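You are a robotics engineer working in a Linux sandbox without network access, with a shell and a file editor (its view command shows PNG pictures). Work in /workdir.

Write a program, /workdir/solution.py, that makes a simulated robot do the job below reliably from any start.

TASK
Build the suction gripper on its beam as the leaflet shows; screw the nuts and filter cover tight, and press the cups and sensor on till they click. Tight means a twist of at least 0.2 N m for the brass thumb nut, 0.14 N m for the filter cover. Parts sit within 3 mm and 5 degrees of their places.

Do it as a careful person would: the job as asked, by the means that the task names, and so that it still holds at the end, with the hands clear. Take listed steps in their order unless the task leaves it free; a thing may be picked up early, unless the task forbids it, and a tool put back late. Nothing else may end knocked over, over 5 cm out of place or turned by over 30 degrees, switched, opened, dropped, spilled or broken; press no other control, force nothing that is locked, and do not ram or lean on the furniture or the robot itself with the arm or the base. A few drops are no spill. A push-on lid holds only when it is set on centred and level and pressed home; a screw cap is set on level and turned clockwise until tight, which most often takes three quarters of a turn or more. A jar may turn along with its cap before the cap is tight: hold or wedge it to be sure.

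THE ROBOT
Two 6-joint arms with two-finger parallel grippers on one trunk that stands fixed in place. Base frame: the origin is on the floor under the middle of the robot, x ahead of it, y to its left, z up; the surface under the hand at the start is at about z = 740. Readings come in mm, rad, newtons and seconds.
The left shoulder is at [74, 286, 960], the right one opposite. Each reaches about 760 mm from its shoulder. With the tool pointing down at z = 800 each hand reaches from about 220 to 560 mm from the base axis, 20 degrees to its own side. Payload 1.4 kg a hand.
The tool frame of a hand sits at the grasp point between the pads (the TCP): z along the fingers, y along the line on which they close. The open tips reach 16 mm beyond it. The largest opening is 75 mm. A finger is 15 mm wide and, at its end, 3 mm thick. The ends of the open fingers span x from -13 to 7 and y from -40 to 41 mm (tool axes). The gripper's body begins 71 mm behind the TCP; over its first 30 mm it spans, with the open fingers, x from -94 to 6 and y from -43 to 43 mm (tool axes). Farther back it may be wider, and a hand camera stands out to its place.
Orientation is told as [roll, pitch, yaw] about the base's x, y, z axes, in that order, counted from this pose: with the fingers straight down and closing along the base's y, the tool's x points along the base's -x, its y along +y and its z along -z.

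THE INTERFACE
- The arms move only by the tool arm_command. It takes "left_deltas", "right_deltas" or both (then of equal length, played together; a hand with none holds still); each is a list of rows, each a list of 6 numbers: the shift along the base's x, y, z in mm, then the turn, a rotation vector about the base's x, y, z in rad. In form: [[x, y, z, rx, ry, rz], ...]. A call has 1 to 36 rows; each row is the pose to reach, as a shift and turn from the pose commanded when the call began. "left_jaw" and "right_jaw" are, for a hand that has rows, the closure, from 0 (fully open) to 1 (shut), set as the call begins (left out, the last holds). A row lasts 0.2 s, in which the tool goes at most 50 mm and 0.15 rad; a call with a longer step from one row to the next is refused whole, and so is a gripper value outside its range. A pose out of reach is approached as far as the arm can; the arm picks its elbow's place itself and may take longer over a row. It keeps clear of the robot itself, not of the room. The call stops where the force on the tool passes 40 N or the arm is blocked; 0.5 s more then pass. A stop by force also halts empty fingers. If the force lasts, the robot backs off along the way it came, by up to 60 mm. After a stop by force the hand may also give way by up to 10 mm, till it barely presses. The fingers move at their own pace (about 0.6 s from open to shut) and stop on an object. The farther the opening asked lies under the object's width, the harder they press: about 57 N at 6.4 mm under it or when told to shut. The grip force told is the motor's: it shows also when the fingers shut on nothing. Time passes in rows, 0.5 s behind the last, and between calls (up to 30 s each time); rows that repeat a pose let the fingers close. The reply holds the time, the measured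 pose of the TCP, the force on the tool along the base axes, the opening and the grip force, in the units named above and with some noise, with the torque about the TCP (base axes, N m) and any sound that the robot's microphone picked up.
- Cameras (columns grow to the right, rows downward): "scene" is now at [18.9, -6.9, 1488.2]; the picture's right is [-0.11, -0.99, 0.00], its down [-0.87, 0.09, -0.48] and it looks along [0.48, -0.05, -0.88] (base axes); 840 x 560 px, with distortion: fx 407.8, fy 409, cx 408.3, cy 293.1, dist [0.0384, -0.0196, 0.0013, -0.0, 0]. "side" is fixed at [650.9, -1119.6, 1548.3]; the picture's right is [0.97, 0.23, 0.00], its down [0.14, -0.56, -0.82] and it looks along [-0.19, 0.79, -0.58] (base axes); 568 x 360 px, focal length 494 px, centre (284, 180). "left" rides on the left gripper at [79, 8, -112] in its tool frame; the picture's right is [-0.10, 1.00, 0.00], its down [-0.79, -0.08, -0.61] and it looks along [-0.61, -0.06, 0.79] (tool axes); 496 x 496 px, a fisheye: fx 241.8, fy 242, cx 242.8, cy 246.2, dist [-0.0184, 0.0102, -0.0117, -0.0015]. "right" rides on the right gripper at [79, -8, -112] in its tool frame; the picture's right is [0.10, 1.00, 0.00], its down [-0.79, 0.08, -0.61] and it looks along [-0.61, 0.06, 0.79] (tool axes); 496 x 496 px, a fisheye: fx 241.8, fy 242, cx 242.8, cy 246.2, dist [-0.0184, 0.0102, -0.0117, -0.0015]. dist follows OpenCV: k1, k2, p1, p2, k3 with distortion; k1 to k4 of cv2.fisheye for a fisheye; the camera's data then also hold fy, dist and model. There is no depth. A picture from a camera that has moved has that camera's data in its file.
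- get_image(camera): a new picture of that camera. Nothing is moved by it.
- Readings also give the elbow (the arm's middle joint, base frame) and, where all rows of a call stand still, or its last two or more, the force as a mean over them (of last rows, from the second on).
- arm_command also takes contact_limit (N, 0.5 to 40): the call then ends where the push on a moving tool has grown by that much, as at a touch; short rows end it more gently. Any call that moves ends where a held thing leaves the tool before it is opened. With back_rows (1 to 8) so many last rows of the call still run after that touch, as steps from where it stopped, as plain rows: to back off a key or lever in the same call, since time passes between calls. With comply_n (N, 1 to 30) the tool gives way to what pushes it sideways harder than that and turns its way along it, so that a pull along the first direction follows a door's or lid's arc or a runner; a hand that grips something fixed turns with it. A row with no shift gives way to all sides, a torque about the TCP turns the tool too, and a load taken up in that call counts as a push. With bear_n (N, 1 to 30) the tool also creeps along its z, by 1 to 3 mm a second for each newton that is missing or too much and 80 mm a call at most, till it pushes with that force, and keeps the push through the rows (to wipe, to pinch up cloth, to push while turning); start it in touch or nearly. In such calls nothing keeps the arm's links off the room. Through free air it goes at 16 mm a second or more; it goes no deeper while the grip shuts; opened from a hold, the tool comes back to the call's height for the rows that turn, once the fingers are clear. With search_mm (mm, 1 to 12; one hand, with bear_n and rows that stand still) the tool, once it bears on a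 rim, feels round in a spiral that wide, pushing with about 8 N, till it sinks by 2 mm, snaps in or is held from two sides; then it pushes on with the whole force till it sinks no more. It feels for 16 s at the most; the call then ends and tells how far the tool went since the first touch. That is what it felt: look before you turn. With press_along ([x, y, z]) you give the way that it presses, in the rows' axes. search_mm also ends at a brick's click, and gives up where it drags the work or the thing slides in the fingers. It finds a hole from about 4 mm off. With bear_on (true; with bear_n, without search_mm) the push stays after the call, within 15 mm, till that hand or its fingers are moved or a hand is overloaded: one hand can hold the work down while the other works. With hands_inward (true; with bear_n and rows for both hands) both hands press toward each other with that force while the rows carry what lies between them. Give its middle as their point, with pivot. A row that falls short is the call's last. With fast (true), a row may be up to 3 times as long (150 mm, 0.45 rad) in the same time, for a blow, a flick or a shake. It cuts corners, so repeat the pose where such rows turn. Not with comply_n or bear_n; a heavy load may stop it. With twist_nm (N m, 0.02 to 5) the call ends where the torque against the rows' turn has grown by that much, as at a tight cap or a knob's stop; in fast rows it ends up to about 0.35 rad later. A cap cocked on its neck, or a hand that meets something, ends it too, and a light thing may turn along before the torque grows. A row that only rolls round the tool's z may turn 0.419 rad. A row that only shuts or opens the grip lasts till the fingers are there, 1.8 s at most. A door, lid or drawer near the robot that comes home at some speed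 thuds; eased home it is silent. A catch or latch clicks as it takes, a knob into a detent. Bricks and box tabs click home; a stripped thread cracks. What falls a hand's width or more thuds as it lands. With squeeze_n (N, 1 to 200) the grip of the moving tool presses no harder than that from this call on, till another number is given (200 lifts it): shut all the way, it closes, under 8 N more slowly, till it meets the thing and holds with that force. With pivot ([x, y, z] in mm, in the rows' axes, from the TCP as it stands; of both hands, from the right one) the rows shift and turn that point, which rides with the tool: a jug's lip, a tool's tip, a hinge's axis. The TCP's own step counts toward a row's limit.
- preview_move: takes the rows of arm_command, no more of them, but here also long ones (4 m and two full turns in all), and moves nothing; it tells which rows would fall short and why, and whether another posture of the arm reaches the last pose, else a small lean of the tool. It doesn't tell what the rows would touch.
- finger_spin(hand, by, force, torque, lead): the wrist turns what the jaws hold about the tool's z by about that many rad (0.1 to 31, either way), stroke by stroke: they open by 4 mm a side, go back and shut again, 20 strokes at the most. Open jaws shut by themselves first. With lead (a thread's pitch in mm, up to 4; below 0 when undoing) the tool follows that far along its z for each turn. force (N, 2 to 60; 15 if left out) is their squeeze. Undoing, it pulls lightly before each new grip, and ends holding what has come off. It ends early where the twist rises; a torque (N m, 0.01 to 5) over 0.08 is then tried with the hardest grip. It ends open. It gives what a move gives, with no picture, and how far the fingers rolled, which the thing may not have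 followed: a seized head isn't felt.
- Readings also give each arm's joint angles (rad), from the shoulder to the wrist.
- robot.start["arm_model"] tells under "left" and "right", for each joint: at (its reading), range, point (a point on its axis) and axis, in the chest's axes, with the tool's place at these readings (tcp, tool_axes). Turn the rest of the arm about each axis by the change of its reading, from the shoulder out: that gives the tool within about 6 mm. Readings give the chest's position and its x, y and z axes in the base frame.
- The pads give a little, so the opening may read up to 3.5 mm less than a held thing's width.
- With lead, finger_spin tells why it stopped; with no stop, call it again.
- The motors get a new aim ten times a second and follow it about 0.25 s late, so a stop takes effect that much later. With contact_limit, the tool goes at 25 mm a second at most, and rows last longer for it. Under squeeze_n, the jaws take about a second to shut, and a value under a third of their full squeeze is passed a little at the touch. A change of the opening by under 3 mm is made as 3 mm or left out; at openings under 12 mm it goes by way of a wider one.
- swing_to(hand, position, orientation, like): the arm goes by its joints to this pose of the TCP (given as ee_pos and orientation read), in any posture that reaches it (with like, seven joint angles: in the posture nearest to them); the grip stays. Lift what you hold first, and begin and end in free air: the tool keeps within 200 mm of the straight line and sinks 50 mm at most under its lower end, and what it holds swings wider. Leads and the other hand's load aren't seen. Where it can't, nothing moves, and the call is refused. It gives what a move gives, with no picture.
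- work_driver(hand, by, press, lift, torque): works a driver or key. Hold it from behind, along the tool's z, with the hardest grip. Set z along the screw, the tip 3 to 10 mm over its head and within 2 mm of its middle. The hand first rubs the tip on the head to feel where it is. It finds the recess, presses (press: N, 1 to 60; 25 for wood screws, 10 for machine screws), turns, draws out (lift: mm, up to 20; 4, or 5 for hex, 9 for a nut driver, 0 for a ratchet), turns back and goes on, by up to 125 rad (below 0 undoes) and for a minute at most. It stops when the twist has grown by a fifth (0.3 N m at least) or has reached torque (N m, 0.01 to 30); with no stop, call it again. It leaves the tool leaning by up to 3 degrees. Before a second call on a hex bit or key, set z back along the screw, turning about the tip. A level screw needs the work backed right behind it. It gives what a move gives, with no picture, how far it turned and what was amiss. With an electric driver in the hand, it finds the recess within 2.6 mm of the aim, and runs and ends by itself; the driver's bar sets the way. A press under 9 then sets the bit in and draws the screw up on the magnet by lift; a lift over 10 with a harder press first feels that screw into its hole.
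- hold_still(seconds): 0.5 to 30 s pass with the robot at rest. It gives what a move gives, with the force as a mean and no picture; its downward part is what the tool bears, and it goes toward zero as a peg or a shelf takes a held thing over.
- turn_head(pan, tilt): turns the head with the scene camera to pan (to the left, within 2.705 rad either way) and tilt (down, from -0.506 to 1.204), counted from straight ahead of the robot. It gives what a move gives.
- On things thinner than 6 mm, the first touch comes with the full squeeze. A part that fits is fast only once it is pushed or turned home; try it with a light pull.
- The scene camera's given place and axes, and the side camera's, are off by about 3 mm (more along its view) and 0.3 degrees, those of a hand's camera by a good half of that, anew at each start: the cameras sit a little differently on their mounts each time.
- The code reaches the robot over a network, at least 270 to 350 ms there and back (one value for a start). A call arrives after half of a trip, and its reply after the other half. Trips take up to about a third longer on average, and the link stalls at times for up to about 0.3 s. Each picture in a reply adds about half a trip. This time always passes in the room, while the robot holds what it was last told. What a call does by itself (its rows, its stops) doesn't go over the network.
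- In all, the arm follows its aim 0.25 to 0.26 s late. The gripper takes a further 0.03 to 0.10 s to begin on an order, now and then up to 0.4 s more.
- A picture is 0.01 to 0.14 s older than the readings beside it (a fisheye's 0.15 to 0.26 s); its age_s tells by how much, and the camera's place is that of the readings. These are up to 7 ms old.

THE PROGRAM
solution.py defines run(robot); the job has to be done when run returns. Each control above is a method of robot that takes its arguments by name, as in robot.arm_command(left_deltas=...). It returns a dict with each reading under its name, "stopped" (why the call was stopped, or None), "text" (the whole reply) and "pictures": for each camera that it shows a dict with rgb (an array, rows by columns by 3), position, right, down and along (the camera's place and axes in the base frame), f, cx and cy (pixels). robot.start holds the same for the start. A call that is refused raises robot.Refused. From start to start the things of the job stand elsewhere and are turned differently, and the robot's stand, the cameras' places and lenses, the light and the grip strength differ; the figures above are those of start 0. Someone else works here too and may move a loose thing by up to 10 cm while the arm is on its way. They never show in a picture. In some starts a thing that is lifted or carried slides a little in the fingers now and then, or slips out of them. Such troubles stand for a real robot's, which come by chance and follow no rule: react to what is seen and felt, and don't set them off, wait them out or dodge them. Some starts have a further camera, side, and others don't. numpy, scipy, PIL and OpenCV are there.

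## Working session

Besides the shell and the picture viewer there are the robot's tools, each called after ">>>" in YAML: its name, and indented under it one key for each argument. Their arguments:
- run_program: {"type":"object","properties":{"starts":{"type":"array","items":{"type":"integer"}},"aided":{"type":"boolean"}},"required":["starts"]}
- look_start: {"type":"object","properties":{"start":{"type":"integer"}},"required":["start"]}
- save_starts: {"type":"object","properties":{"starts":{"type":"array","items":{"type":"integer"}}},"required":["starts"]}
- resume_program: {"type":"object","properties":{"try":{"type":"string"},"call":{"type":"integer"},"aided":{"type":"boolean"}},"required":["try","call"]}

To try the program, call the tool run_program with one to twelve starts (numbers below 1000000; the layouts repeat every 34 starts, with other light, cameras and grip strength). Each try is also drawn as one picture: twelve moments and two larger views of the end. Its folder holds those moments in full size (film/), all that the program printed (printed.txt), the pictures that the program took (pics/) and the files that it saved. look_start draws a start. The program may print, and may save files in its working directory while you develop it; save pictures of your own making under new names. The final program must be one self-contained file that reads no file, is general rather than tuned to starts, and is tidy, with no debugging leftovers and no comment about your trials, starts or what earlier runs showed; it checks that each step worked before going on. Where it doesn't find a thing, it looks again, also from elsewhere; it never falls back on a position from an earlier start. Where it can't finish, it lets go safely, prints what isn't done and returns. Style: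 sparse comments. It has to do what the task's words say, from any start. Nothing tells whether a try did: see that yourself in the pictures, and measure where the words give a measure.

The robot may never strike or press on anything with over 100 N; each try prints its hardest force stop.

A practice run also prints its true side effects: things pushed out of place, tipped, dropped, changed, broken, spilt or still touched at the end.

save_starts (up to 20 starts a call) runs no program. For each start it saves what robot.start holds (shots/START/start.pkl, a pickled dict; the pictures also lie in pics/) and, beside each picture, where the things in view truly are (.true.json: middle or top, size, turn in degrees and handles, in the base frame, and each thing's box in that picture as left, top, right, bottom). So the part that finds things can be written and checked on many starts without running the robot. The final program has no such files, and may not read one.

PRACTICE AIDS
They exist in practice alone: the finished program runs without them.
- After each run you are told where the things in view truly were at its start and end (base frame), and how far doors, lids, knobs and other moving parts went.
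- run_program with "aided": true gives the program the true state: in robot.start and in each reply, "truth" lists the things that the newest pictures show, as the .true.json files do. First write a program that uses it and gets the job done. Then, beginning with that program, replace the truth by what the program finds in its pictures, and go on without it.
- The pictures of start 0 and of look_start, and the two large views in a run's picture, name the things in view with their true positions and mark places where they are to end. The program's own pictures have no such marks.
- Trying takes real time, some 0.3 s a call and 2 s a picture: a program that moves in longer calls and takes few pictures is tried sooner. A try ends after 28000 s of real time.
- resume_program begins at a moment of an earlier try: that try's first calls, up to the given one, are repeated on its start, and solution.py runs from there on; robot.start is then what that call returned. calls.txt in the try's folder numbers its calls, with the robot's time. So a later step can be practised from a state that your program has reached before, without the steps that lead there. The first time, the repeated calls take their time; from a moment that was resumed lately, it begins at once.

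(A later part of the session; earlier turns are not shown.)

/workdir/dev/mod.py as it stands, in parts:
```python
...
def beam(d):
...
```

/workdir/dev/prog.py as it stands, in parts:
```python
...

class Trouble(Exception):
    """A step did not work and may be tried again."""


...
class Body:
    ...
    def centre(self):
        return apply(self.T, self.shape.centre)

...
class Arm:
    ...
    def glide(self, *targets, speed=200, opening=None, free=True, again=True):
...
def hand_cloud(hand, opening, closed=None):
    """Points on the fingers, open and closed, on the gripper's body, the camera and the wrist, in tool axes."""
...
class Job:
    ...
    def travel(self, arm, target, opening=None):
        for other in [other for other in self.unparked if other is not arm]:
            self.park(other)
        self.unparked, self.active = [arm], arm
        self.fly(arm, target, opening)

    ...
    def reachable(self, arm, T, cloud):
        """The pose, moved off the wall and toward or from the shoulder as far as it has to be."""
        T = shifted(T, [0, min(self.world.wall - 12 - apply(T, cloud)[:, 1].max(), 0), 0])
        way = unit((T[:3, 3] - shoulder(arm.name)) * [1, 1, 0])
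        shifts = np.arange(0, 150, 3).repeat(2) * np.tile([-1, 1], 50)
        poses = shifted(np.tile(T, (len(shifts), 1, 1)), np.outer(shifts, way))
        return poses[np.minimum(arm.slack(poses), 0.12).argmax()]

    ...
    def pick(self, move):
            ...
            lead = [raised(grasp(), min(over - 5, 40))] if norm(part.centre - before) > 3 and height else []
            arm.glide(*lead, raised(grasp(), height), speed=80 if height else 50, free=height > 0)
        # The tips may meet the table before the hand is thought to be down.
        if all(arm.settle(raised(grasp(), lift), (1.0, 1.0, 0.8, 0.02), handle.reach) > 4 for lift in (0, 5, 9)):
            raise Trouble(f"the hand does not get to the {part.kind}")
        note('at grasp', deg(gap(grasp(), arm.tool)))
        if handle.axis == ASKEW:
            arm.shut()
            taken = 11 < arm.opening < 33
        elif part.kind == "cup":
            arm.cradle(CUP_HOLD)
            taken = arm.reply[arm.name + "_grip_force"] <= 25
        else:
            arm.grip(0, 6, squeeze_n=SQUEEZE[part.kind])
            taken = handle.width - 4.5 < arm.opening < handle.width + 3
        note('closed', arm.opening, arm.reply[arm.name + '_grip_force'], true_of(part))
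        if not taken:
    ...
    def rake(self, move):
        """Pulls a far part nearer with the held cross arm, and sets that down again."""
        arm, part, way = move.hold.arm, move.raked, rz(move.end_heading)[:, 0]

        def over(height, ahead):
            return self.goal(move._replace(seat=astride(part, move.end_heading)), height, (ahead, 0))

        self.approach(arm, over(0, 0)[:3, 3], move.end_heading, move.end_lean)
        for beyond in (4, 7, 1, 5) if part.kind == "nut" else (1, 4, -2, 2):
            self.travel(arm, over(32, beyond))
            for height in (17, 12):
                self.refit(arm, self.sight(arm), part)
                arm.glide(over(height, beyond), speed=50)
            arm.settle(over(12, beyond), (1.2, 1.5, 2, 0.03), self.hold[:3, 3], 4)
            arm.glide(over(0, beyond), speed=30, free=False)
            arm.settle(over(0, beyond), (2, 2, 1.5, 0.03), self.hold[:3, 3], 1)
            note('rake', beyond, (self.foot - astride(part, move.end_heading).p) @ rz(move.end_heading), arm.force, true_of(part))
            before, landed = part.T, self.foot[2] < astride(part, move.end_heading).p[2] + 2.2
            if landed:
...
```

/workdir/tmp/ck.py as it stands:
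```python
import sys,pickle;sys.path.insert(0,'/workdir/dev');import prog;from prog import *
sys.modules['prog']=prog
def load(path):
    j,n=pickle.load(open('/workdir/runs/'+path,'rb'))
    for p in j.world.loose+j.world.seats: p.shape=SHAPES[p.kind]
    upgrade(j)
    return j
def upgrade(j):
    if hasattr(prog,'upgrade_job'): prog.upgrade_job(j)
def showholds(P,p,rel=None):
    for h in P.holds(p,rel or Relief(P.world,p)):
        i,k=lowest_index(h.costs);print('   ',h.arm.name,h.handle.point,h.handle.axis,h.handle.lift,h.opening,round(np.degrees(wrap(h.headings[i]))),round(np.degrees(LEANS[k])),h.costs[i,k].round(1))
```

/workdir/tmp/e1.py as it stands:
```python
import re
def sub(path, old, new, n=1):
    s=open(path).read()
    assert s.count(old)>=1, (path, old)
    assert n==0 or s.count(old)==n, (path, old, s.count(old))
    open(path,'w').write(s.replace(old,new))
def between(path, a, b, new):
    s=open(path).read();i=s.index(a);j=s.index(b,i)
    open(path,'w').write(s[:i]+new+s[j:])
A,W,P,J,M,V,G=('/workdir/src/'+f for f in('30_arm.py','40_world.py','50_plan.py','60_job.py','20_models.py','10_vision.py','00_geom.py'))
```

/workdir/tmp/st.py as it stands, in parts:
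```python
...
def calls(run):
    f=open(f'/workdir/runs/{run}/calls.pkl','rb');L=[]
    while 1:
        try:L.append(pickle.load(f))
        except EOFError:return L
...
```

```bash
cd /workdir; for s in 2 36 70 104 57; do echo "== $s"; grep -h "rake\|TROUBLE\|=====\|  ! " runs/055_start$s/log.txt | cut -c1-200 ; done
```

```text
== 2
  42  112.8 =====  13.3 cup       at [658. -38.] tilt 0 right h((0, 0, 13), None, 6.5) PINCH 0 o39 pick(7,45) -> [ 502. -285.] (0,45)
  63  159.0 ===== RAKE nut [758. 214.]   4.8 cross arm at [444.  47.] tilt 0 left h((0, 56, 22), 0, 0) o38 pick(-87,45) -> [668. 225.] (-7,45)
  77  194.4 TROUBLE Moved('the nut is not where it was') 
  80  198.8 ===== unload   6.0 cross arm at [748. 216.] tilt 3 left h((0, 56, 22), 0, 0) o36 pick(-7,40) -> [450. 138.] (-90,40)
  95  229.0 ===== RAKE nut [781. 215.]  13.1 cross arm at [451.  84.] tilt 0 left h((0, 56, 22), 0, 0) o38 pick(-88,55) -> [711. 243.] (-22,55)
 118  276.9 rake 4 [ 1.9  -1.52 -1.05] [-2.9 -0.6 -1.2] [([778.0, 221.0, 747.0], 1, 12.0, [740.0, 754.0])]
 121  285.0 raked [711.6  243.4  741.32] [714.39 242.29 745.79] [([711.0, 247.0, 747.0], 0, 11.0, [740.0, 754.0])]
 126  291.8 ===== unload   7.0 cross arm at [696. 243.] tilt 4 left h((0, 56, 22), 0, 0) o36 pick(-22,50) -> [450. 138.] (-90,50)
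== 36
  42  110.9 =====  13.2 cup       at [653. -35.] tilt 0 right h((0, 0, 13), None, 6.5) PINCH 0 o39 pick(7,45) -> [ 540. -442.] (-15,45)
  61  156.9 ===== RAKE nut [752. 217.]   4.0 cross arm at [439.  50.] tilt 0 left h((0, 56, 22), 0, 0) o38 pick(-87,45) -> [662. 228.] (-7,45)
  81  204.2 rake 4 [6.05 0.21 3.89] [-2.6  0.  -0.8] [([766.0, 222.0, 747.0], 1, 11.0, [740.0, 755.0])]
  89  216.5 TROUBLE Moved('the nut is not where it was') 
  92  221.1 ===== unload   6.0 cross arm at [748. 221.] tilt 3 left h((0, 56, 22), 0, 0) o36 pick(-7,40) -> [445. 140.] (-90,40)
 107  256.0 ===== RAKE nut [764. 219.]   7.8 cross arm at [445.  86.] tilt 0 left h((0, 56, 22), 0, 0) o38 pick(-90,50) -> [681. 252.] (-22,50)
 128  303.7 rake 4 [5.17 0.77 1.42] [-1.  0. -1.] [([765.0, 222.0, 747.0], 0, 11.0, [740.0, 754.0])]
 131  312.4 raked [678.36 251.19 737.9 ] [681.15 250.09 745.11] [([682.0, 255.0, 747.0], 0, 0.0, [740.0, 754.0])]
 136  319.5 ===== unload   6.5 cross arm at [668. 253.] tilt 3 left h((0, 56, 22), 0, 0) o36 pick(-22,45) -> [452.  90.] (-90,45)
== 70
  42  106.7 =====  14.7 cup       at [657. -42.] tilt 0 right h((0, 0, 13), None, 6.5) PINCH 0 o32 pick(7,45) -> [ 518. -405.] (-15,45)
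  49  128.4    ! stopped=stopped in row 4 (right hand): the held thing left the tool; the commanded pose is now the measured one stopped in row 4 (right hand)=the held thing left the tool; the command
  62  151.6 ===== RAKE nut [756. 210.]   4.5 cross arm at [443.  43.] tilt 0 left h((0, 56, 22), 0, 0) o38 pick(-87,45) -> [666. 221.] (-7,45)
  85  201.0 rake 4 [ 2.24  0.21 -4.05] [ 1.6  0.4 -1.3] [([757.0, 223.0, 747.0], 0, 11.0, [740.0, 754.0])]
  88  209.6 raked [666.21 221.12 739.86] [669.19 220.74 747.51] [([670.0, 233.0, 747.0], 0, 11.0, [740.0, 754.0])]
  93  216.5 ===== unload   6.5 cross arm at [659. 223.] tilt 3 left h((0, 56, 22), 0, 0) o36 pick(-7,45) -> [455.  92.] (-90,45)
== 104
  42  109.5 =====  13.4 cup       at [658. -31.] tilt 0 right h((0, 0, 13), None, 6.5) PINCH 0 o39 pick(7,45) -> [ 540. -440.] (-15,45)
  59  151.8 ===== RAKE nut [758. 224.]   4.7 cross arm at [444.  54.] tilt 0 left h((0, 56, 22), 0, 0) o38 pick(-87,45) -> [668. 234.] (-6,45)
  80  200.8 rake 4 [7.45 0.02 0.74] [-4.4  0.  -0.2] [([761.0, 222.0, 749.0], 22, 11.0, [737.0, 761.0])]
  83  210.2 raked [668.24 236.19 746.49] [671.22 235.86 749.12] [([667.0, 230.0, 749.0], 22, 12.0, [737.0, 761.0])]
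  88  217.4 ===== unload   5.7 cross arm at [649. 237.] tilt 4 left h((0, 56, 22), 0, 0) o36 pick(-7,40) -> [458. 135.] (-90,40)
== 57
  37   94.8 =====  12.4 cross arm at [555. 402.] tilt 0 left h((0, -56.15, 35), None, 0) o28 pick(7,20) -> [395.  92.] (-60,20)
  60  140.1 ===== RAKE nut [792. 277.]   9.7 cross arm at [415. 326.] tilt 0 left h((0, 56, 22), 0, 0) o38 pick(40,50) -> [702. 280.] (-2,50)
  71  165.5    ! stopped=stopped in row 6 (left hand): the held thing left the tool; the commanded pose is now the measured one stopped in row 6 (left hand)=the held thing left the tool; the commanded
  73  168.9 TROUBLE Moved('the cross arm is not in the fingers') 
  81  189.9 =====  28.6 cross arm at [484. 298.] tilt 91 left h((0, 56.15, 35), None, 0) o28 pick(-43,25) -> [380. 270.] (-15,25)
  99  226.9 =====   5.7 nut       at [664. 128.] tilt 0 left h((0, 0, 13), None, 0) o42 pick(-15,35) -> [375.  38.] (-45,35)
 120  269.2 ===== RAKE nut [792. 277.]  10.1 cross arm at [508.  23.] tilt 0 left h((0, 56, 22), 0, 0) o38 pick(-82,50) -> [702. 280.] (-2,50)
 138  309.1 rake 4 [ 3.59 -0.59 -1.73] [ 3.3  0.4 -2.2] [([795.0, 272.0, 747.0], 0, -179.0, [740.0, 754.0])]
 141  317.6 raked [701.27 283.26 742.8 ] [704.27 283.17 748.32] [([704.0, 273.0, 747.0], 0, -179.0, [740.0, 754.0])]
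 146  324.2 ===== unload   5.5 cross arm at [693. 283.] tilt 3 left h((0, 56, 22), 0, 0) o36 pick(-1,45) -> [572. 385.] (0,45)
 161  351.8 =====   4.7 cup       at [ 682. -132.] tilt 0 right h((0, 0, 13), None, 0) o39 pick(15,40) -> [ 510. -432.] (-15,40)
 175  386.2    ! stopped=stopped in row 4 (right hand): the held thing left the tool; the commanded pose is now the measured one stopped in row 4 (right hand)=the held thing left the tool; the command
 176  387.9    ! stopped=stopped in row 3 (right hand): the held thing left the tool; the commanded pose is now the measured one stopped in row 3 (right hand)=the held thing left the tool; the command
 181  395.1 =====   1.3 cross arm at [458.  98.] tilt 0 right h((0, 0, 22), 0, 0) o38 pick(88,30) -> SEAT [ 595. -156.] (-0,30)
 207  443.4 =====   1.5 cross arm at [628. 385.] tilt 0 left h((0, 0, 22), 0, 0) o38 pick(-0,30) -> SEAT [596. 122.] (-0,30)
 236  497.4    ! stopped=stopped in row 4 (left hand): the force on the tool passed its limit at 40 N (the readings are from after the stop); the commanded pose is now the measured one stopped in row 
 243  506.4 =====   6.3 cup       at [690. -41.] tilt 0 right h((0, 0, 13), None, 0) o39 pick(15,50) -> [ 438. -415.] (-15,50)
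```

```bash
cd /workdir; awk '$1>=63 && $1<=80' runs/055_start2/log.txt | cut -c1-200; echo; awk '$1>=68 && $1<=92' runs/055_start36/log.txt | cut -c1-200;  echo; awk '$1>=66 && $1<=84' runs/055_start104/log.txt | cut -c1-200; echo; awk '$1>=230 && $1<=243' runs/055_start57/log.txt | cut -c1-200; cat tmp/c1.py
```

```text
  63  159.0 look right 0.75 [-0.99 -0.52 -0.11 -0.05  0.06 -0.13]
  63  159.0   refit cup 0.93 98 [-0.55 -0.98 -0.06  0.    0.   -0.  ] [ 500.49 -284.17  751.53]
  63  159.0 checkpoint cpu 28
  63  159.0 ===== RAKE nut [758. 214.]   4.8 cross arm at [444.  47.] tilt 0 left h((0, 56, 22), 0, 0) o38 pick(-87,45) -> [668. 225.] (-7,45)
  66  170.4 look left 0.85 [-2.07  0.68 -0.44  0.3   0.28 -0.07]
  66  170.4   refit cross arm 0.79 165 [-0.38 -2.23  0.63  0.    0.    0.31] [444.5   47.49 763.35]
  66  170.4    absent? cross arm [410.2  213.67 763.35] 0.27 66.92 1.0
  68  174.3   search 0.61 439 0.61 439 [0. 0. 0. 0. 0. 0.]
  68  174.3 look left 0.61 [-0.63  0.5   0.11  0.16  0.01  0.05]
  68  174.3   refit cross arm 0.56 69 [ 0.37  0.01 -0.24 -0.    0.   -1.37] [444.12  45.26 763.98]
  70  178.5 at grasp [-0.61 -0.07 -0.1  -0.14  0.17 -0.13]
  71  180.5 closed 20.9 53.4 [([439.0, 51.0, 764.0], 0, -177.0, [740.0, 787.0])]
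  75  191.6   search 0.52 152 0.52 152 [0. 0. 0. 0. 0. 0.]
  75  191.6 look left 0.52 [-1.61  0.13  0.07  0.07  0.24 -0.05]
  75  191.6   held cross arm 0.66 48 [-0.02  0.42 -0.18 -0.32 -0.08  0.18] 20.9 range 0.0 -0.0
  75  191.6   refit nut 0.0 0 [0. 0. 0. 0. 0. 0.] [757.68 214.02 747.  ]
  75  191.6   flipped? 0.01 87
  77  194.4 look left 0.51 [-0.66 -1.01  0.09 -0.04  0.11 -0.08]
  77  194.4   held cross arm 0.67 48 [-0.    0.15  0.05  0.02  0.02  0.11] 20.9 range 0.0 -0.0
  77  194.4   refit nut 0.07 16 [-0.02 -0.02 -0.02  0.   -0.    0.  ] [757.68 214.02 747.  ]
  77  194.4    absent? nut [757.68 214.02 747.  ] 0.07 16.07 0.0
  77  194.4 TROUBLE Moved('the nut is not where it was') 
  80  198.8 look left 0.63 [-0.21 -0.46  1.13 -0.12 -0.07  0.05]
  80  198.8   held cross arm 0.68 48 [-0.05 -0.   -0.02  0.   -0.01 -0.02] 20.9 range 0.0 -0.0
  80  198.8 ===== unload   6.0 cross arm at [748. 216.] tilt 3 left h((0, 56, 22), 0, 0) o36 pick(-7,40) -> [450. 138.] (-90,40)

  68  177.5 closed 21.0 52.8 [([439.0, 51.0, 764.0], 0, -177.0, [740.0, 787.0])]
  72  188.4 look left 0.5 [-0.37  0.03  0.03  0.04  0.05 -0.03]
  72  188.4   held cross arm 0.6 49 [ 0.12  0.37  0.14 -0.39  0.21  0.25] 21.0 range 0.0 -0.0
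  72  188.4   refit nut 0.41 46 [ 0.08  1.38  0.04 -0.    0.    0.  ] [751.85 217.25 747.  ]
  72  188.4   flipped? 0.23 107
  74  191.3 look left 0.47 [-0.56  0.21 -0.97  0.03  0.14  0.  ]
  74  191.3   held cross arm 0.61 48 [ 0.05  0.02  0.08 -0.13 -0.08  0.01] 21.0 range 0.0 -0.0
  74  191.3   refit nut 0.0 0 [0. 0. 0. 0. 0. 0.] [751.93 218.63 747.04]
  74  191.3   flipped? 0.01 92
  81  204.2 rake 4 [6.05 0.21 3.89] [-2.6  0.  -0.8] [([766.0, 222.0, 747.0], 1, 11.0, [740.0, 755.0])]
  83  206.7 look left 0.0 [0. 0. 0. 0. 0. 0.]
  83  206.7   held cross arm 0.59 48 [ 0.02 -0.08  0.14 -0.04 -0.14 -0.04] 21.0 range 0.0 -0.0
  87  213.7 look left 0.49 [-1.14 -0.23 -1.    0.02  0.3  -0.03]
  87  213.7   held cross arm 0.58 48 [ 0.03 -0.06  0.02 -0.02 -0.02 -0.04] 21.0 range 0.0 -0.0
  87  213.7   refit nut 0.57 38 [ 0.72  2.19  0.   -0.   -0.   -0.  ] [751.93 218.63 747.04]
  89  216.5 look left 0.46 [-0.69  0.03 -0.24  0.03  0.12 -0.02]
  89  216.5   held cross arm 0.61 48 [ 0.02 -0.07  0.02 -0.01  0.01 -0.04] 21.0 range 0.0 -0.0
  89  216.5   refit nut 0.29 16 [-3.28  0.07 -0.17 -0.   -0.   -0.  ] [752.65 220.82 747.05]
  89  216.5    absent? nut [752.65 220.82 747.05] 0.29 16.94 0.0
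  89  216.5 TROUBLE Moved('the nut is not where it was') 
  92  221.1 look left 0.57 [-0.51  0.55  0.4   0.1   0.05 -0.07]
  92  221.1   held cross arm 0.61 48 [ 0.04 -0.06  0.14 -0.04 -0.13 -0.04] 21.0 range 0.0 -0.0
  92  221.1 ===== unload   6.0 cross arm at [748. 221.] tilt 3 left h((0, 56, 22), 0, 0) o36 pick(-7,40) -> [445. 140.] (-90,40)

  66  172.0 at grasp [-0.34 -0.17 -0.04  0.16 -0.03  0.04]
  67  174.1 closed 21.0 53.1 [([440.0, 52.0, 763.0], 0, -177.0, [740.0, 787.0])]
  71  185.2 look left 0.0 [0. 0. 0. 0. 0. 0.]
  71  185.2   held cross arm 0.61 50 [-0.02  0.42 -0.18 -0.55 -0.33  0.21] 21.0 range 0.0 -0.0
  71  185.2   refit nut 0.49 71 [ 1.44  2.41  1.9  -0.    0.   -0.  ] [757.64 224.03 747.  ]
  71  185.2   flipped? 0.19 113
  73  188.0 look left 0.0 [0. 0. 0. 0. 0. 0.]
  73  188.0   held cross arm 0.65 48 [-0.03  0.09 -0.04 -0.12 -0.06  0.02] 21.0 range 0.0 -0.0
  73  188.0   refit nut 0.64 29 [ 0.14 -0.43  0.22  0.   -0.    0.  ] [759.08 226.44 748.9 ]
  80  200.8 rake 4 [7.45 0.02 0.74] [-4.4  0.  -0.2] [([761.0, 222.0, 749.0], 22, 11.0, [737.0, 761.0])]
  83  210.2 raked [668.24 236.19 746.49] [671.22 235.86 749.12] [([667.0, 230.0, 749.0], 22, 12.0, [737.0, 761.0])]

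 231  487.2 look left 0.81 [ 0.95 -0.02  0.06 -0.14 -0.18  0.28]
 231  487.2   held cross arm 0.7 131 [-0.04 -0.04 -0.18 -0.05  0.19 -0.03] 21.2 range 0.0 -0.0
 233  490.6 hover [0.2 0. ] [ 1.86  0.1  26.45] [0.01 0.15] [([595.0, 117.0, 824.0], 0, -90.0, [801.0, 848.0])]
 234  495.2 read [-0.63  1.04 14.14]
 235  495.2 look left 0.8 [-0.49 -0.19 -0.84  0.19  0.19 -0.18]
 235  495.2   held cross arm 0.76 131 [-0.06 -0.04  0.07  0.02  0.08 -0.  ] 21.1 range 0.0 -0.0
 235  495.2 twirl cross arm [-1.5   0.69 13.  ] 0.61 [ 7.4  -2.59 -2.8 ] 21.1 [([592.0, 116.0, 811.0], 0, -90.0, [787.0, 834.0])]
 236  497.4    ! stopped=stopped in row 4 (left hand): the force on the tool passed its limit at 40 N (the readings are from after the stop); the commanded pose is now the measured one stopped in row 
 237  499.0 push 0 [-2.05  0.87 -1.67] [ 4.58 -1.89  1.7 ]
 238  500.7 push 0 [-2.29  1.07 -2.32] [ 5.12 -1.65  4.49]
 239  500.7 look left 0.83 [ 0.87 -0.48  1.38 -0.07 -0.29  0.  ]
 239  500.7   held cross arm 0.79 119 [-0.07 -0.   -0.03  0.02  0.23 -0.01] 21.1 range 0.0 -0.0
 239  500.7 twirl cross arm [-0.93  0.54  0.04] 0.33 [ 5.12 -1.65  4.49] 21.1 [([592.0, 116.0, 799.0], 0, -90.0, [775.0, 822.0])]
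 243  506.4 look left 0.83 [-0.41  0.27 -0.13  0.11  0.18  0.01]
 243  506.4   measure cross arm 0.89 167 [-0.21  0.28 -0.21 -0.16  0.39 -0.12]
 243  506.4 checkpoint cpu 39
 243  506.4 =====   6.3 cup       at [690. -41.] tilt 0 right h((0, 0, 13), None, 0) o39 pick(15,50) -> [ 438. -415.] (-15,50)
import pickle,sys,numpy as np
np.set_printoptions(precision=2,suppress=True,linewidth=220)
run,a,b,h=sys.argv[1],int(sys.argv[2]),int(sys.argv[3]),sys.argv[4]
f=open(f'/workdir/runs/{run}/calls.pkl','rb');n=0
while True:
    try: name,kw,r=pickle.load(f)
    except EOFError: break
    if a<=n<=b and name!='get_image':
        rows=kw.get(h+'_deltas',[])
        print(n,round(r['t'],1),len(rows),np.array(rows[-1]) if rows else '', {k:v for k,v in kw.items() if 'delta' not in k},'pos',np.array(r[h+'_ee_pos']),'F',np.array(r.get(h+'_mean force',r[h+'_contact_force'])),'q',np.delete(r[h+'_joint angles'],2).round(3).tolist(),r['stopped'])
    n+=1
    if n>b: break
```

```bash
cd /workdir; python3 tmp/c1.py 055_start2 71 84 left | cut -c1-230; python3 - <<'E'
import pickle,numpy as np
f=open('/workdir/runs/055_start2/calls.pkl','rb');n=0
while True:
    try: name,kw,r=pickle.load(f)
    except EOFError: break
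    if 70<=n<=96 and r.get('truth'):
        print(n,name,[t.get('middle') for t in r['truth'] if 'nut' in t.get('name','') and t.get('middle',[0])[0]>740])
    n+=1
E
```

```text
71 180.5 6 [-3.1   2.   -1.18  0.01  0.02  0.  ] {'squeeze_n': 200, 'left_jaw': 1.0} pos [443.8 112.7 763. ] F [-0.33  0.06  0.02] q [0.264, 0.735, 1.815, 0.37, 0.834, -1.244] None
72 182.8 7 [ 0.34 -0.48 46.2  -0.   -0.   -0.  ] {} pos [440.1 113.  804.1] F [ 1.   0.4 -1.7] q [0.265, 0.639, 1.784, 0.517, 0.834, -1.246] None
73 188.5 24 [247.08 120.45 108.85   0.06  -0.03   1.43] {} pos [682.9 231.1 888.5] F [ 6.1 -1.  -1.1] q [0.117, 1.182, 0.454, 0.84, 1.574, -0.077] None
74 191.6 11 [  15.34   -0.97 -117.2     0.     -0.     -0.  ] {} pos [690.4 233.2 774.9] F [-3.8 -0.2 -2.1] q [0.113, 1.26, 0.754, 0.456, 1.58, -0.091] None
76 194.4 7 [  2.1   -4.64 -12.93   0.    -0.01  -0.  ] {} pos [701.1 228.4 777.3] F [-6.1  0.9 -0.8] q [0.12, 1.279, 0.726, 0.419, 1.587, -0.079] None
78 196.3 2 [-4.02  2.11 -5.79  0.    0.02  0.01] {} pos [701.  229.7 777.2] F [-4.4  1.3 -1.3] q [0.119, 1.276, 0.733, 0.415, 1.587, -0.079] None
79 198.8 8 [-0.77  1.81 29.83 -0.    0.   -0.  ] {} pos [692.4 230.3 794. ] F [ 2.6 -0.3 -1.7] q [0.119, 1.25, 0.698, 0.518, 1.587, -0.079] None
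81 205.3 22 [-249.61  -84.22    1.76    0.      0.08   -1.46] {} pos [448.7 149.6 807.3] F [ 0.1  0.9 -1.1] q [0.204, 0.656, 1.698, 0.691, 0.908, -1.384] None
82 207.4 6 [  0.76  -0.78 -22.13  -0.    -0.    -0.  ] {} pos [450.6 147.5 784.8] F [-0.6  0.6 -1.1] q [0.206, 0.707, 1.717, 0.616, 0.901, -1.395] None
84 210.0 6 [  0.23  -1.11 -16.21  -0.     0.     0.  ] {} pos [452.3 146.9 771.4] F [-0.7  0.  -0.9] q [0.206, 0.737, 1.728, 0.562, 0.901, -1.377] None
70 arm_command []
71 arm_command []
72 arm_command []
73 arm_command []
74 arm_command []
75 get_image []
76 arm_command []
77 get_image []
78 arm_command []
79 arm_command []
80 get_image []
81 arm_command []
82 arm_command []
83 get_image []
84 arm_command []
85 arm_command []
86 arm_command []
87 arm_command []
88 arm_command []
89 get_image []
90 arm_command []
91 get_image []
92 arm_command []
93 get_image []
94 arm_command []
95 get_image []
96 arm_command []
```

```bash
cd /workdir/tmp; cat > e93.py <<'E'
from e1 import *
sub(J,"taken = 11 < arm.opening < 33","taken = 6 < arm.opening < 33")
sub(J,"""        for beyond in (4, 7, 1, 5) if part.kind == "nut" else (1, 4, -2, 2):
            self.travel(arm, over(32, beyond))
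""","""        for beyond in (2.5, 5, 0, 3) if part.kind == "nut" else (1, 4, -2, 2):
            self.travel(arm, self.reachable(arm, over(55, beyond), hand_cloud(arm.name, 22)))
            arm.glide(over(32, beyond), speed=50)
""")
E
python3 e93.py; cd ..; python3 build.py; for s in 102 105 107 108 117 121 124 126 132 134; do echo "== $s $(tail -1 runs/054_start$s/calls.txt | cut -c1-40)"; grep -h "TROUBLE" runs/054_start$s/log.txt | awk '{$3="";printf "%s; ", $0}' | sed "s/Moved(//g; s/Trouble(//g; s/')//g; s/'the//g" | cut -c1-1100; echo; done; grep -h "press cup" runs/054_*/log.txt | awk '{print $NF}' | sort | uniq -c; grep -h "pressed" runs/054_*/log.txt | awk '{print $4}' | sort | uniq -c
```

```text
== 102 1323 3044.8 s arm_command
291 693.8   nut is not where it was; 991 2252.8  'a part nearby has been moved; 1235 2867.8   cover is not tight; 

== 105 1373 2967.5 s arm_command
288 662.4   nut is not where it was; 308 705.4   nut is not in the fingers; 800 1910.6   cup did not click; 1148 2492.8   hand does not get to the cover; 1155 2507.7   right hand met something; 1183 2559.9   hand does not get to the cover; 1211 2616.7   hand does not get to the cover; 1221 2639.8   right hand met something; 

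== 107 1397 3269.5 s arm_command
722 1841.6   cup did not click; 1118 2536.6   filter is not where it was; 1313 3084.4   cover is not tight; 1340 3145.5   sensor is not where it was; 

== 108 1328 3017.4 s arm_command
1040 2372.3   cup has shifted in the fingers; 1043 2377.0   cup is not in the fingers; 1077 2454.1   cup is not in the fingers; 

== 117 1428 3299.4 s arm_command
34 87.0   right arm fell short; 393 877.0  'a part nearby has been moved; 877 2101.4   cup has slid off its pin; 1312 3059.1   cover is not tight; 

== 121 1581 3383.8 s arm_command
181 375.8   cross arm is not where it was; 632 1539.7   nut is not where it was; 838 2015.6   cup did not click; 978 2256.5   cup did not click; 1172 2615.7   cup did not click; 1236 2740.4   right arm fell short; 1362 2943.1   filter does not find its pin; 

== 124 1230 2743.0 s arm_command
557 1385.2   nut is not where it was; 909 2098.7  'a part nearby has been moved; 

== 126 1588 3369.8 s arm_command
474 1139.0   fingers did not take the nut; 605 1508.6   fingers did not take the nut; 611 1525.8  'no room for the fingers at the nut; 933 2174.6   cup has slid off its pin; 1036 2351.0  'a part nearby has been moved; 1046 2379.5  'a part nearby has been moved; 1095 2465.9   cup has turned in the fingers; 

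== 132 1460 3269.0 s arm_command
41 110.8   cup is not where it was; 490 1188.6   hand does not get to the nut; 840 2081.8   cup did not click; 917 2228.7   cup did not click; 

== 134 1724 3734.2 s arm_command
540 1271.3   nut is not where it was; 1196 2714.9   cup did not click; 1270 2832.7   cup has turned in the fingers; 1392 3039.7  'a part nearby has been moved; 

     87 False
      8 True
      8 False
     87 True
```

View /workdir/runs/054_start134/film.png

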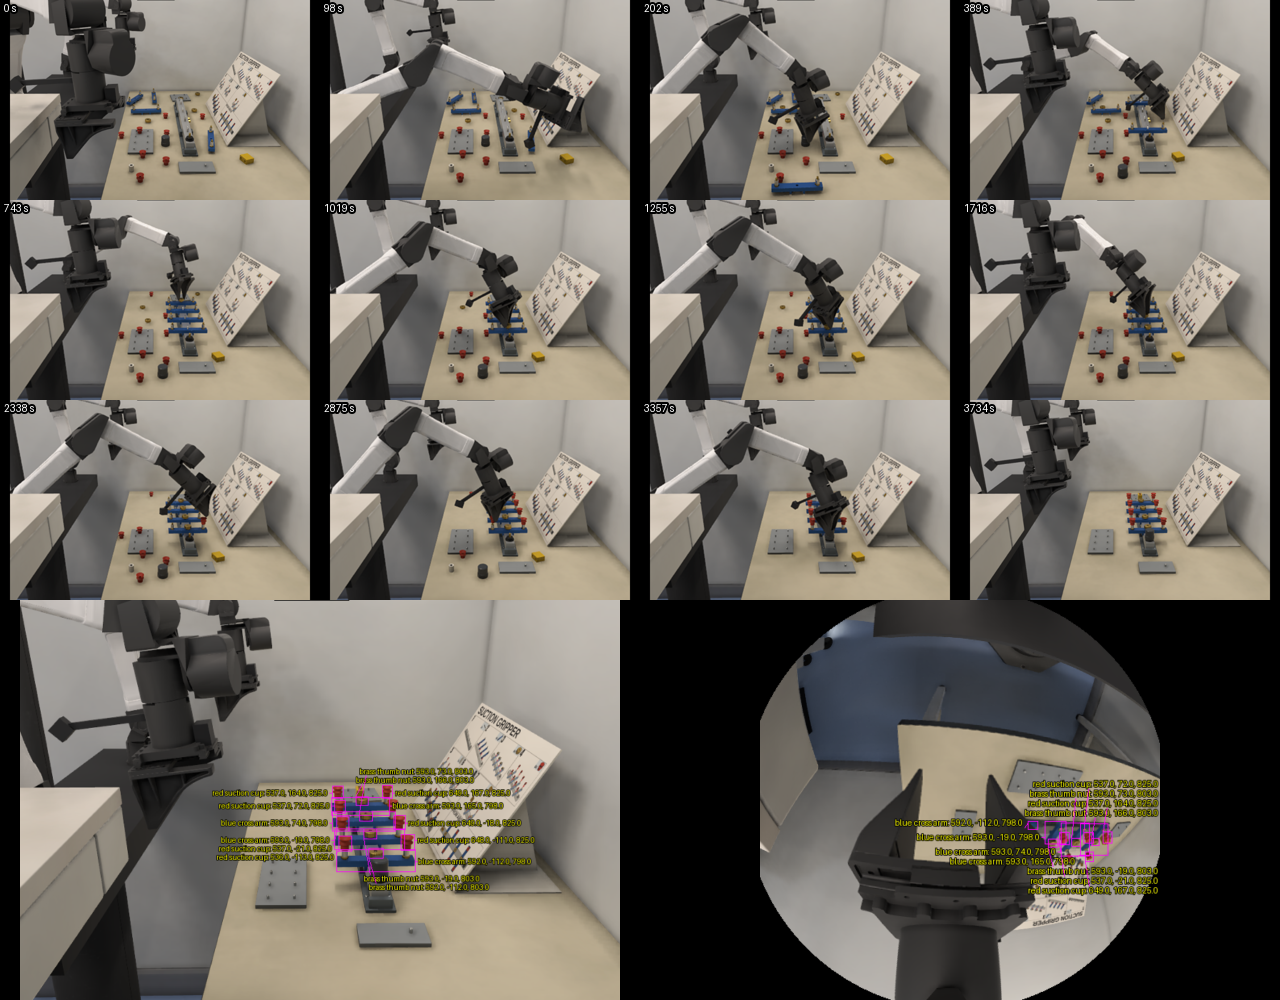

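```bash
cd /workdir; awk '$1>=1130 && $1<=1260' runs/054_start105/log.txt | grep -v " look \|checkpoint\| search " | cut -c1-220 | head -60
```

```text
1148 2492.8 TROUBLE Trouble('the hand does not get to the cover') 
1150 2496.4 =====   2.8 cover     at [422. -77.] tilt 0 right h((0, 0, 24), None, 0) o46 pick(7,10) -> SEAT [ 494. -179.] (15,10)
1154 2504.8   refit cover 0.51 139 [-0.08 -0.1   0.07 -0.    0.   -0.  ] [421.91 -76.83 757.55]
1155 2507.7 TROUBLE Trouble('the right hand met something') 
1157 2511.3 =====   3.7 cover     at [422. -77.] tilt 0 left h((0, 0, 24), None, 0) o46 pick(-30,30) -> [382. 108.] (-30,30)
1162 2525.1   refit cover 0.47 109 [ 0.22 -0.72  0.11 -0.   -0.    0.  ] [421.84 -76.93 757.62]
1162 2525.1   flipped? 0.35 143
1164 2527.8   refit cover 0.45 93 [ 0.75  0.59  0.02 -0.    0.   -0.  ] [422.06 -77.65 757.72]
1164 2527.8   flipped? 0.28 138
1183 2559.9 TROUBLE Trouble('the hand does not get to the cover') 
1185 2563.5 =====   5.0 cover     at [423. -77.] tilt 0 right h((0, 0, 24), None, 0) o46 pick(150,5) -> SEAT [ 494. -179.] (15,5)
1190 2580.8   refit cover 0.84 135 [-1.32  0.09  0.23  0.    0.   -0.  ] [422.82 -77.06 757.75]
1192 2583.6   refit cover 0.7 149 [ 0.16  0.83 -0.11  0.    0.    0.  ] [421.5  -76.97 757.97]
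1211 2616.7 TROUBLE Trouble('the hand does not get to the cover') 
1213 2620.3 =====   4.0 cover     at [422. -76.] tilt 0 right h((0, 0, 24), None, 0) o39 pick(22,30) -> SEAT [ 494. -179.] (15,30)
1217 2632.1   refit cover 0.64 115 [ 0.23 -0.63  0.04  0.    0.   -0.  ] [421.65 -76.14 757.86]
1219 2634.8   refit cover 0.59 96 [ 0.22 -0.44  0.02 -0.   -0.    0.  ] [421.88 -76.77 757.9 ]
1221 2639.8 TROUBLE Trouble('the right hand met something') 
1223 2643.4 =====   6.4 cover     at [422. -77.] tilt 0 right h((0, 0, 24), None, 0) o46 pick(-30,40) -> SEAT [ 494. -179.] (15,40)
1227 2651.9   refit cover 0.78 87 [ 0.04 -0.44  0.12 -0.    0.   -0.  ] [422.1  -77.21 757.92]
1229 2654.7   refit cover 0.73 90 [ 0.    0.01 -0.16 -0.    0.    0.  ] [422.14 -77.66 758.04]
1242 2674.6 at grasp [-1.57 -1.26  4.79 -0.44  0.4   0.01]
1243 2677.4 closed 28.7 23.3 []
1246 2683.8   held cover 0.56 82 [ 0.49  0.02  0.69  0.01 -0.26 -0.  ] 28.7 range 0.0 -0.0
1246 2683.8   base filter 0.83 95 [ 0.47 -0.06  0.29  0.03  0.06  0.  ]
1248 2686.4   held cover 0.61 78 [ 0.19  0.09  0.04 -0.1   0.18 -0.  ] 28.7 range 0.0 -0.0
1256 2698.0   held cover 0.64 65 [ 0.06 -0.03 -0.13  0.01  0.12  0.  ] 28.7 range 0.0 -0.0
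```

```bash
cd /workdir; for s in 102 107 117; do echo "== $s"; awk '/screw cover/{f=1} f' runs/054_start$s/log.txt | awk '/=====/{exit} 1' | grep "screw\|tighten\|measure\|TROUBLE\|examine\|  ! " | cut -c1-150 | awk '{print}' | head -44; done
```

```text
== 102
1118 2470.4 screw cover right [ 20.   67.5 -52.5]
1121 2476.7   measure cover 0.68 115 [-0.43  0.05  5.06 -0.23 -0.32  0.  ]
1130 2515.3    ! stopped=stopped in row 9 (right hand): the torque grew by the amount asked; the commanded pose is now the measured one stopped in row
1133 2517.9   measure cover 0.73 120 [-0.03 -0.26  2.83  0.01  0.    0.  ]
1146 2561.7   measure cover 0.83 125 [-0.03 -0.16  0.98  0.01 -0.38  0.  ]
1157 2600.8   measure cover 0.82 124 [-0.35 -0.23  0.36 -0.43 -1.23  0.  ]
1168 2639.3   measure cover 0.89 117 [-0.46 -0.28 -0.53 -0.29 -0.9   0.  ]
1179 2678.1   measure cover 0.9 119 [-0.38 -0.18 -0.29 -0.32 -0.54  0.  ]
1190 2716.6   measure cover 0.9 119 [-0.43 -0.07 -0.32 -0.24 -0.44  0.  ]
1201 2755.2   measure cover 0.89 119 [-0.45  0.11 -0.21 -0.09 -0.45  0.  ]
1212 2793.8   measure cover 0.88 119 [-0.7   0.06  0.04 -0.24 -0.74  0.  ]
1223 2832.7   measure cover 0.9 113 [-0.65  0.13 -0.21 -0.09 -0.52  0.  ]
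1229 2849.8   measure cover 0.73 121 [-0.86  0.23  0.19 -0.37 -0.19  0.  ]
1235 2867.8 examine cover 0.71 [-0.92 -0.38  0.08 -0.26 -0.17 -0.  ]
1235 2867.8 TROUBLE Trouble('the cover is not tight') 
1237 2871.9 screw cover right [  0.  75. -45.]
1240 2880.5   measure cover 0.44 92 [-0.88 -0.47 -0.   -0.46  0.24  0.  ]
1247 2896.3    ! stopped=stopped in row 20 (right hand): the held thing left the tool; the commanded pose is now the measured one stopped in row 20 (r
1250 2903.5    ! stopped=stopped in row 8 (right hand): the torque grew by the amount asked; the commanded pose is now the measured one stopped in row
1253 2906.1   measure cover 0.58 99 [-0.87 -0.47  0.56 -0.57  0.08 -0.  ]
1259 2918.3   tighten [ 4.   -1.09] 0.41 [-5.37 -2.64 -0.1 ] 28.5
1260 2920.0   tighten [ 8.   -4.54] 0.42 [-4.11 -2.52  0.18] 28.2
1264 2925.0   measure cover 0.78 129 [-0.87 -0.15  0.02  0.06 -0.4  -0.  ]
== 107
1197 2682.1 screw cover right [ 20.  75. -45.]
1200 2688.5   measure cover 0.63 109 [ 0.16  0.06  4.79 -0.98 -0.4  -0.  ]
1204 2704.6    ! stopped=stopped in row 7 (right hand): the torque grew by the amount asked; the commanded pose is now the measured one stopped in row
1207 2707.4   measure cover 0.57 114 [ 0.14 -0.11  3.98  0.09  0.36  0.  ]
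1220 2751.6   measure cover 0.83 125 [ 0.13 -0.23  1.45  0.26  0.82  0.  ]
1231 2790.9   measure cover 0.88 115 [ 0.27 -0.12 -0.5   0.12  1.42 -0.  ]
1242 2830.5   measure cover 0.87 119 [ 0.18 -0.26 -1.03  0.58  1.18  0.  ]
1253 2870.5   measure cover 0.85 120 [ 0.08 -0.29 -0.99  0.47  1.26  0.  ]
1264 2910.4   measure cover 0.89 121 [ 0.05 -0.39 -0.94  0.49  1.41  0.  ]
1275 2950.4   measure cover 0.86 120 [-0.01 -0.41 -0.84  0.27  1.46  0.  ]
1286 2989.8   measure cover 0.86 121 [ 0.01 -0.38 -0.91  0.39  1.63  0.  ]
1297 3029.6   measure cover 0.86 120 [ 0.02 -0.38 -0.88  0.6   1.72  0.  ]
1307 3065.3   measure cover 0.47 95 [-0.28 -0.26  0.95 -0.07 -0.41  0.  ]
1313 3084.4 examine cover 0.64 [-0.4   0.   -0.38 -0.05  0.66 -0.  ]
1313 3084.4 TROUBLE Trouble('the cover is not tight') 
1315 3089.0 screw cover right [  0.  75. -45.]
1318 3097.6   measure cover 0.37 102 [-0.47  0.11 -0.38  0.11  0.61  0.  ]
1322 3112.4    ! stopped=stopped in row 8 (right hand): the torque grew by the amount asked; the commanded pose is now the measured one stopped in row
1325 3115.2   measure cover 0.44 114 [-0.49  0.15 -0.46 -0.24  0.6  -0.  ]
1332 3128.8   tighten [ 4.   -0.41] 0.54 [-5.45 -2.8  -0.03] 28.6
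1336 3134.2   measure cover 0.58 132 [-0.2   0.27 -0.87  0.51  1.35  0.  ]
== 117
1194 2656.1 screw cover right [ 20.   67.5 -52.5]
1197 2662.3   measure cover 0.67 118 [-0.48  0.04  5.31  0.05 -0.2   0.  ]
1204 2690.8    ! stopped=stopped in row 12 (right hand): the torque grew by the amount asked; the commanded pose is now the measured one stopped in ro
1207 2693.6   measure cover 0.87 103 [-0.44 -0.21  3.43  0.62 -0.18 -0.  ]
1220 2737.1   measure cover 0.85 126 [-0.18 -0.01  1.54  0.05  0.42 -0.  ]
1231 2776.5   measure cover 0.9 118 [-0.51 -0.22 -0.36  0.14  0.05 -0.  ]
1242 2815.7   measure cover 0.91 117 [-0.45 -0.22 -0.37  0.05  0.77 -0.  ]
1253 2854.9   measure cover 0.87 121 [-0.62 -0.24 -0.21 -0.2   0.33 -0.  ]
1264 2894.3   measure cover 0.9 122 [-0.67 -0.19 -0.29 -0.41  0.35 -0.01]
1275 2933.5   measure cover 0.88 107 [-0.7  -0.16 -0.07 -0.63  0.27 -0.01]
1286 2972.8   measure cover 0.93 115 [-0.62 -0.   -0.16 -0.67  0.26 -0.01]
1297 3012.2   measure cover 0.92 114 [-0.71 -0.04 -0.24 -0.49  0.27 -0.01]
1305 3038.7   measure cover 0.71 110 [-0.56  0.03  0.36 -0.53  0.22 -0.01]
1312 3059.1 examine cover 0.76 [-1.02 -0.19  0.18 -0.57  0.91  0.  ]
1312 3059.1 TROUBLE Trouble('the cover is not tight') 
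1314 3063.6 screw cover right [  0.   67.5 -52.5]
1317 3072.0   measure cover 0.58 119 [-0.94 -0.33 -0.13 -0.6   0.97  0.  ]
1319 3080.2    ! stopped=stopped in row 16 (right hand): the held thing left the tool; the commanded pose is now the measured one stopped in row 16 (r
1322 3091.4    ! stopped=stopped in row 14 (right hand): the held thing left the tool; the commanded pose is now the measured one stopped in row 14 (r
1325 3100.7    ! stopped=stopped in row 8 (right hand): the torque grew by the amount asked; the commanded pose is now the measured one stopped in row
1328 3103.4   measure cover 0.64 127 [-0.84 -0.26 -0.08 -1.13  0.89 -0.  ]
1335 3117.8   tighten [ 4.   -0.31] 0.62 [-3.32  0.34 -0.01] 28.8
1339 3123.1   measure cover 0.79 135 [-0.71 -0.1  -0.9  -0.18  0.68  0.  ]
```

```bash
cd /workdir; awk '$1>=1100 && $1<=1150' runs/054_start105/log.txt | grep -v "checkpoint\| search " | cut -c1-200 | tail -14; python3 tmp/c1.py 054_start105 1126 1148 right | cut -c1-200 | awk '{$4="";$5="";$6="";$7="";$8="";$9=""; print}' | head -24; cd tmp; python3 - <<'E'
from ck import *
import glob,os
n=max(int(os.path.basename(f)[:-4]) for f in glob.glob('/workdir/runs/054_start105/ck/*.pkl') if int(os.path.basename(f)[:-4])<1126)
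j=load(f'054_start105/ck/{n}.pkl');w=j.world
print(n,w.beam.p,[(s.kind,s.p.round()) for s in w.fitted if s.kind=='cup'],[(p.kind,p.centre.round()) for p in w.loose],[p.centre.round() for p in w.plates])
E
```

```text
1119 2439.0 push 0 [-1.93  0.92 -0.61] [-4.99  1.24  9.  ]
1120 2439.0 look right 0.74 [ 0.66 -0.28  1.32  0.1  -0.23 -0.07]
1120 2439.0   held filter 0.74 59 [ 0.03 -0.02  0.09  0.1  -0.2   0.  ] 14.8 range 0.0 -0.0
1120 2439.0 twirl filter [-0.9   0.27  1.37] 0.21 [-4.99  1.24  9.  ] 14.8 []
1124 2444.8 look right 0.75 [ 0.1  -0.3   0.29  0.01 -0.03 -0.03]
1124 2444.8   measure filter 0.91 78 [-0.06  0.11  0.31 -0.16  0.08 -0.  ]
1124 2444.8 =====   1.5 cover     at [422. -78.] tilt 0 right h((0, 0, 24), None, 0) o46 pick(-30,30) -> SEAT [ 494. -179.] (15,30)
1127 2451.5 look right 0.76 [-1.07  1.92 -1.22  0.31  0.25  0.2 ]
1127 2451.5   refit cover 0.59 106 [ 0.41 -0.39  0.02 -0.    0.    0.  ] [421.98 -77.53 757.73]
1129 2454.2 look right 0.68 [ 1.57 -1.56  0.07 -0.26 -0.22 -0.26]
1129 2454.2   refit cover 0.47 97 [-0.47  1.09 -0.2  -0.    0.   -0.  ] [422.39 -77.92 757.75]
1129 2454.2   flipped? 0.44 146
1148 2492.8 TROUBLE Trouble('the hand does not get to the cover') 
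1150 2496.4 =====   2.8 cover     at [422. -77.] tilt 0 right h((0, 0, 24), None, 0) o46 pick(7,10) -> SEAT [ 494. -179.] (15,10)
1126 2451.5 8       0. ] {} pos [417.8 -58.6 818.3] F [ 0.4 -0.2 -0.5] q [0.691, 0.583, 1.749, 0.562, 2.065, 1.251] None
1128 2454.2 7       -0.01] {} pos [420. -64.6 799.8] F [-3.1 1. 2.5] q [0.681, 0.618, 1.78, 0.496, 2.073, 1.246] None
1130 2457.3 8       0.01] {} pos [417. -62.5 789.1] F [-4.5 -3. 9. ] q [0.689, 0.639, 1.794, 0.466, 2.073, 1.246] None
1131 2459.3 6       -0. ] {} pos [416.9 -62.4 789.1] F [-5.6 -4.2 8.4] q [0.689, 0.639, 1.794, 0.466, 2.075, 1.246] None
1132 2461.3 6       ] {} pos [416.8 -62.1 789. ] F [-5.6 -3. 7.2] q [0.691, 0.639, 1.794, 0.466, 2.075, 1.248] None
1133 2463.3 6       -0. ] {} pos [416.5 -61.6 788.8] F [-4.6 -2.7 7.8] q [0.691, 0.639, 1.794, 0.466, 2.075, 1.248] None
1134 2465.3 6       0.] {} pos [416.7 -62. 788.8] F [-3.6 -2.9 8.7] q [0.691, 0.639, 1.794, 0.466, 2.075, 1.248] None
1135 2467.4 6       0.] {} pos [416.6 -61.9 788.8] F [-4.3 -4. 8.4] q [0.691, 0.639, 1.794, 0.466, 2.075, 1.248] None
1136 2469.5 6       {} pos [416.7 -61.9 788.8] F [-4.4 -3.5 7.9] q [0.691, 0.639, 1.794, 0.464, 2.075, 1.248] None
1137 2471.6 6       -0. ] {} pos [416.5 -61.9 789.2] F [-4.8 -3.5 6.2] q [0.691, 0.639, 1.794, 0.466, 2.075, 1.248] None
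1138 2473.6 6       -0.] {} pos [416.6 -62. 789.2] F [-4.7 -3.3 5.7] q [0.689, 0.639, 1.792, 0.468, 2.075, 1.248] None
1139 2475.7 6       ] {} pos [416.6 -62.2 789.2] F [-4.6 -3.5 6.5] q [0.689, 0.639, 1.792, 0.468, 2.075, 1.248] None
1140 2477.9 6       -0.] {} pos [416.6 -62.2 789.1] F [-5. -3.6 5.5] q [0.689, 0.639, 1.792, 0.469, 2.075, 1.248] None
1141 2479.9 6       -0.] {} pos [416.6 -62.3 789.1] F [-3.9 -3.9 6.2] q [0.689, 0.639, 1.792, 0.469, 2.075, 1.248] None
1142 2481.9 6       {} pos [416.6 -62.2 789. ] F [-5.4 -3.6 6.9] q [0.689, 0.641, 1.791, 0.469, 2.073, 1.248] None
1143 2483.7 5       ] {} pos [416.3 -61.8 789.5] F [-2.4 -2.7 4.9] q [0.691, 0.639, 1.789, 0.473, 2.075, 1.248] None
1144 2485.5 5       0. ] {} pos [416.2 -61.7 789.5] F [-2. -2. 5.2] q [0.691, 0.639, 1.789, 0.473, 2.075, 1.248] None
1145 2487.3 5       0. ] {} pos [416.1 -61.5 789.4] F [-3.3 -1.8 3.9] q [0.691, 0.639, 1.789, 0.475, 2.075, 1.248] None
1146 2489.2 5       0. ] {} pos [416.1 -61.6 789.4] F [-3. -3.1 4.6] q [0.691, 0.641, 1.789, 0.475, 2.075, 1.248] None
1147 2491.0 5       0. ] {} pos [416.3 -61.8 789.4] F [-2.9 -1.3 4.5] q [0.691, 0.641, 1.789, 0.475, 2.075, 1.248] None
1148 2492.8 5       0. ] {} pos [416.5 -61.9 789.5] F [-2.3 -1.5 4.8] q [0.691, 0.641, 1.789, 0.475, 2.073, 1.248] None
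1124 [493.56  19.37 740.  ] [('cup', array([ 550., -119.,  813.])), ('cup', array([550., -27., 813.])), ('cup', array([550.,  66., 813.])), ('cup', array([550., 158., 813.])), ('cup', array([ 438., -119.,  813.])), ('cup', array([437., -27., 813.])), ('cup', array([437.,  66., 813.])), ('cup', array([437., 158., 813.]))] [('cover', array([422., -78., 758.])), ('sensor', array([ 489., -380.,  749.]))] [array([ 322., -111.,  749.]), array([477., 325., 749.]), array([ 503., -286.,  749.])]
```

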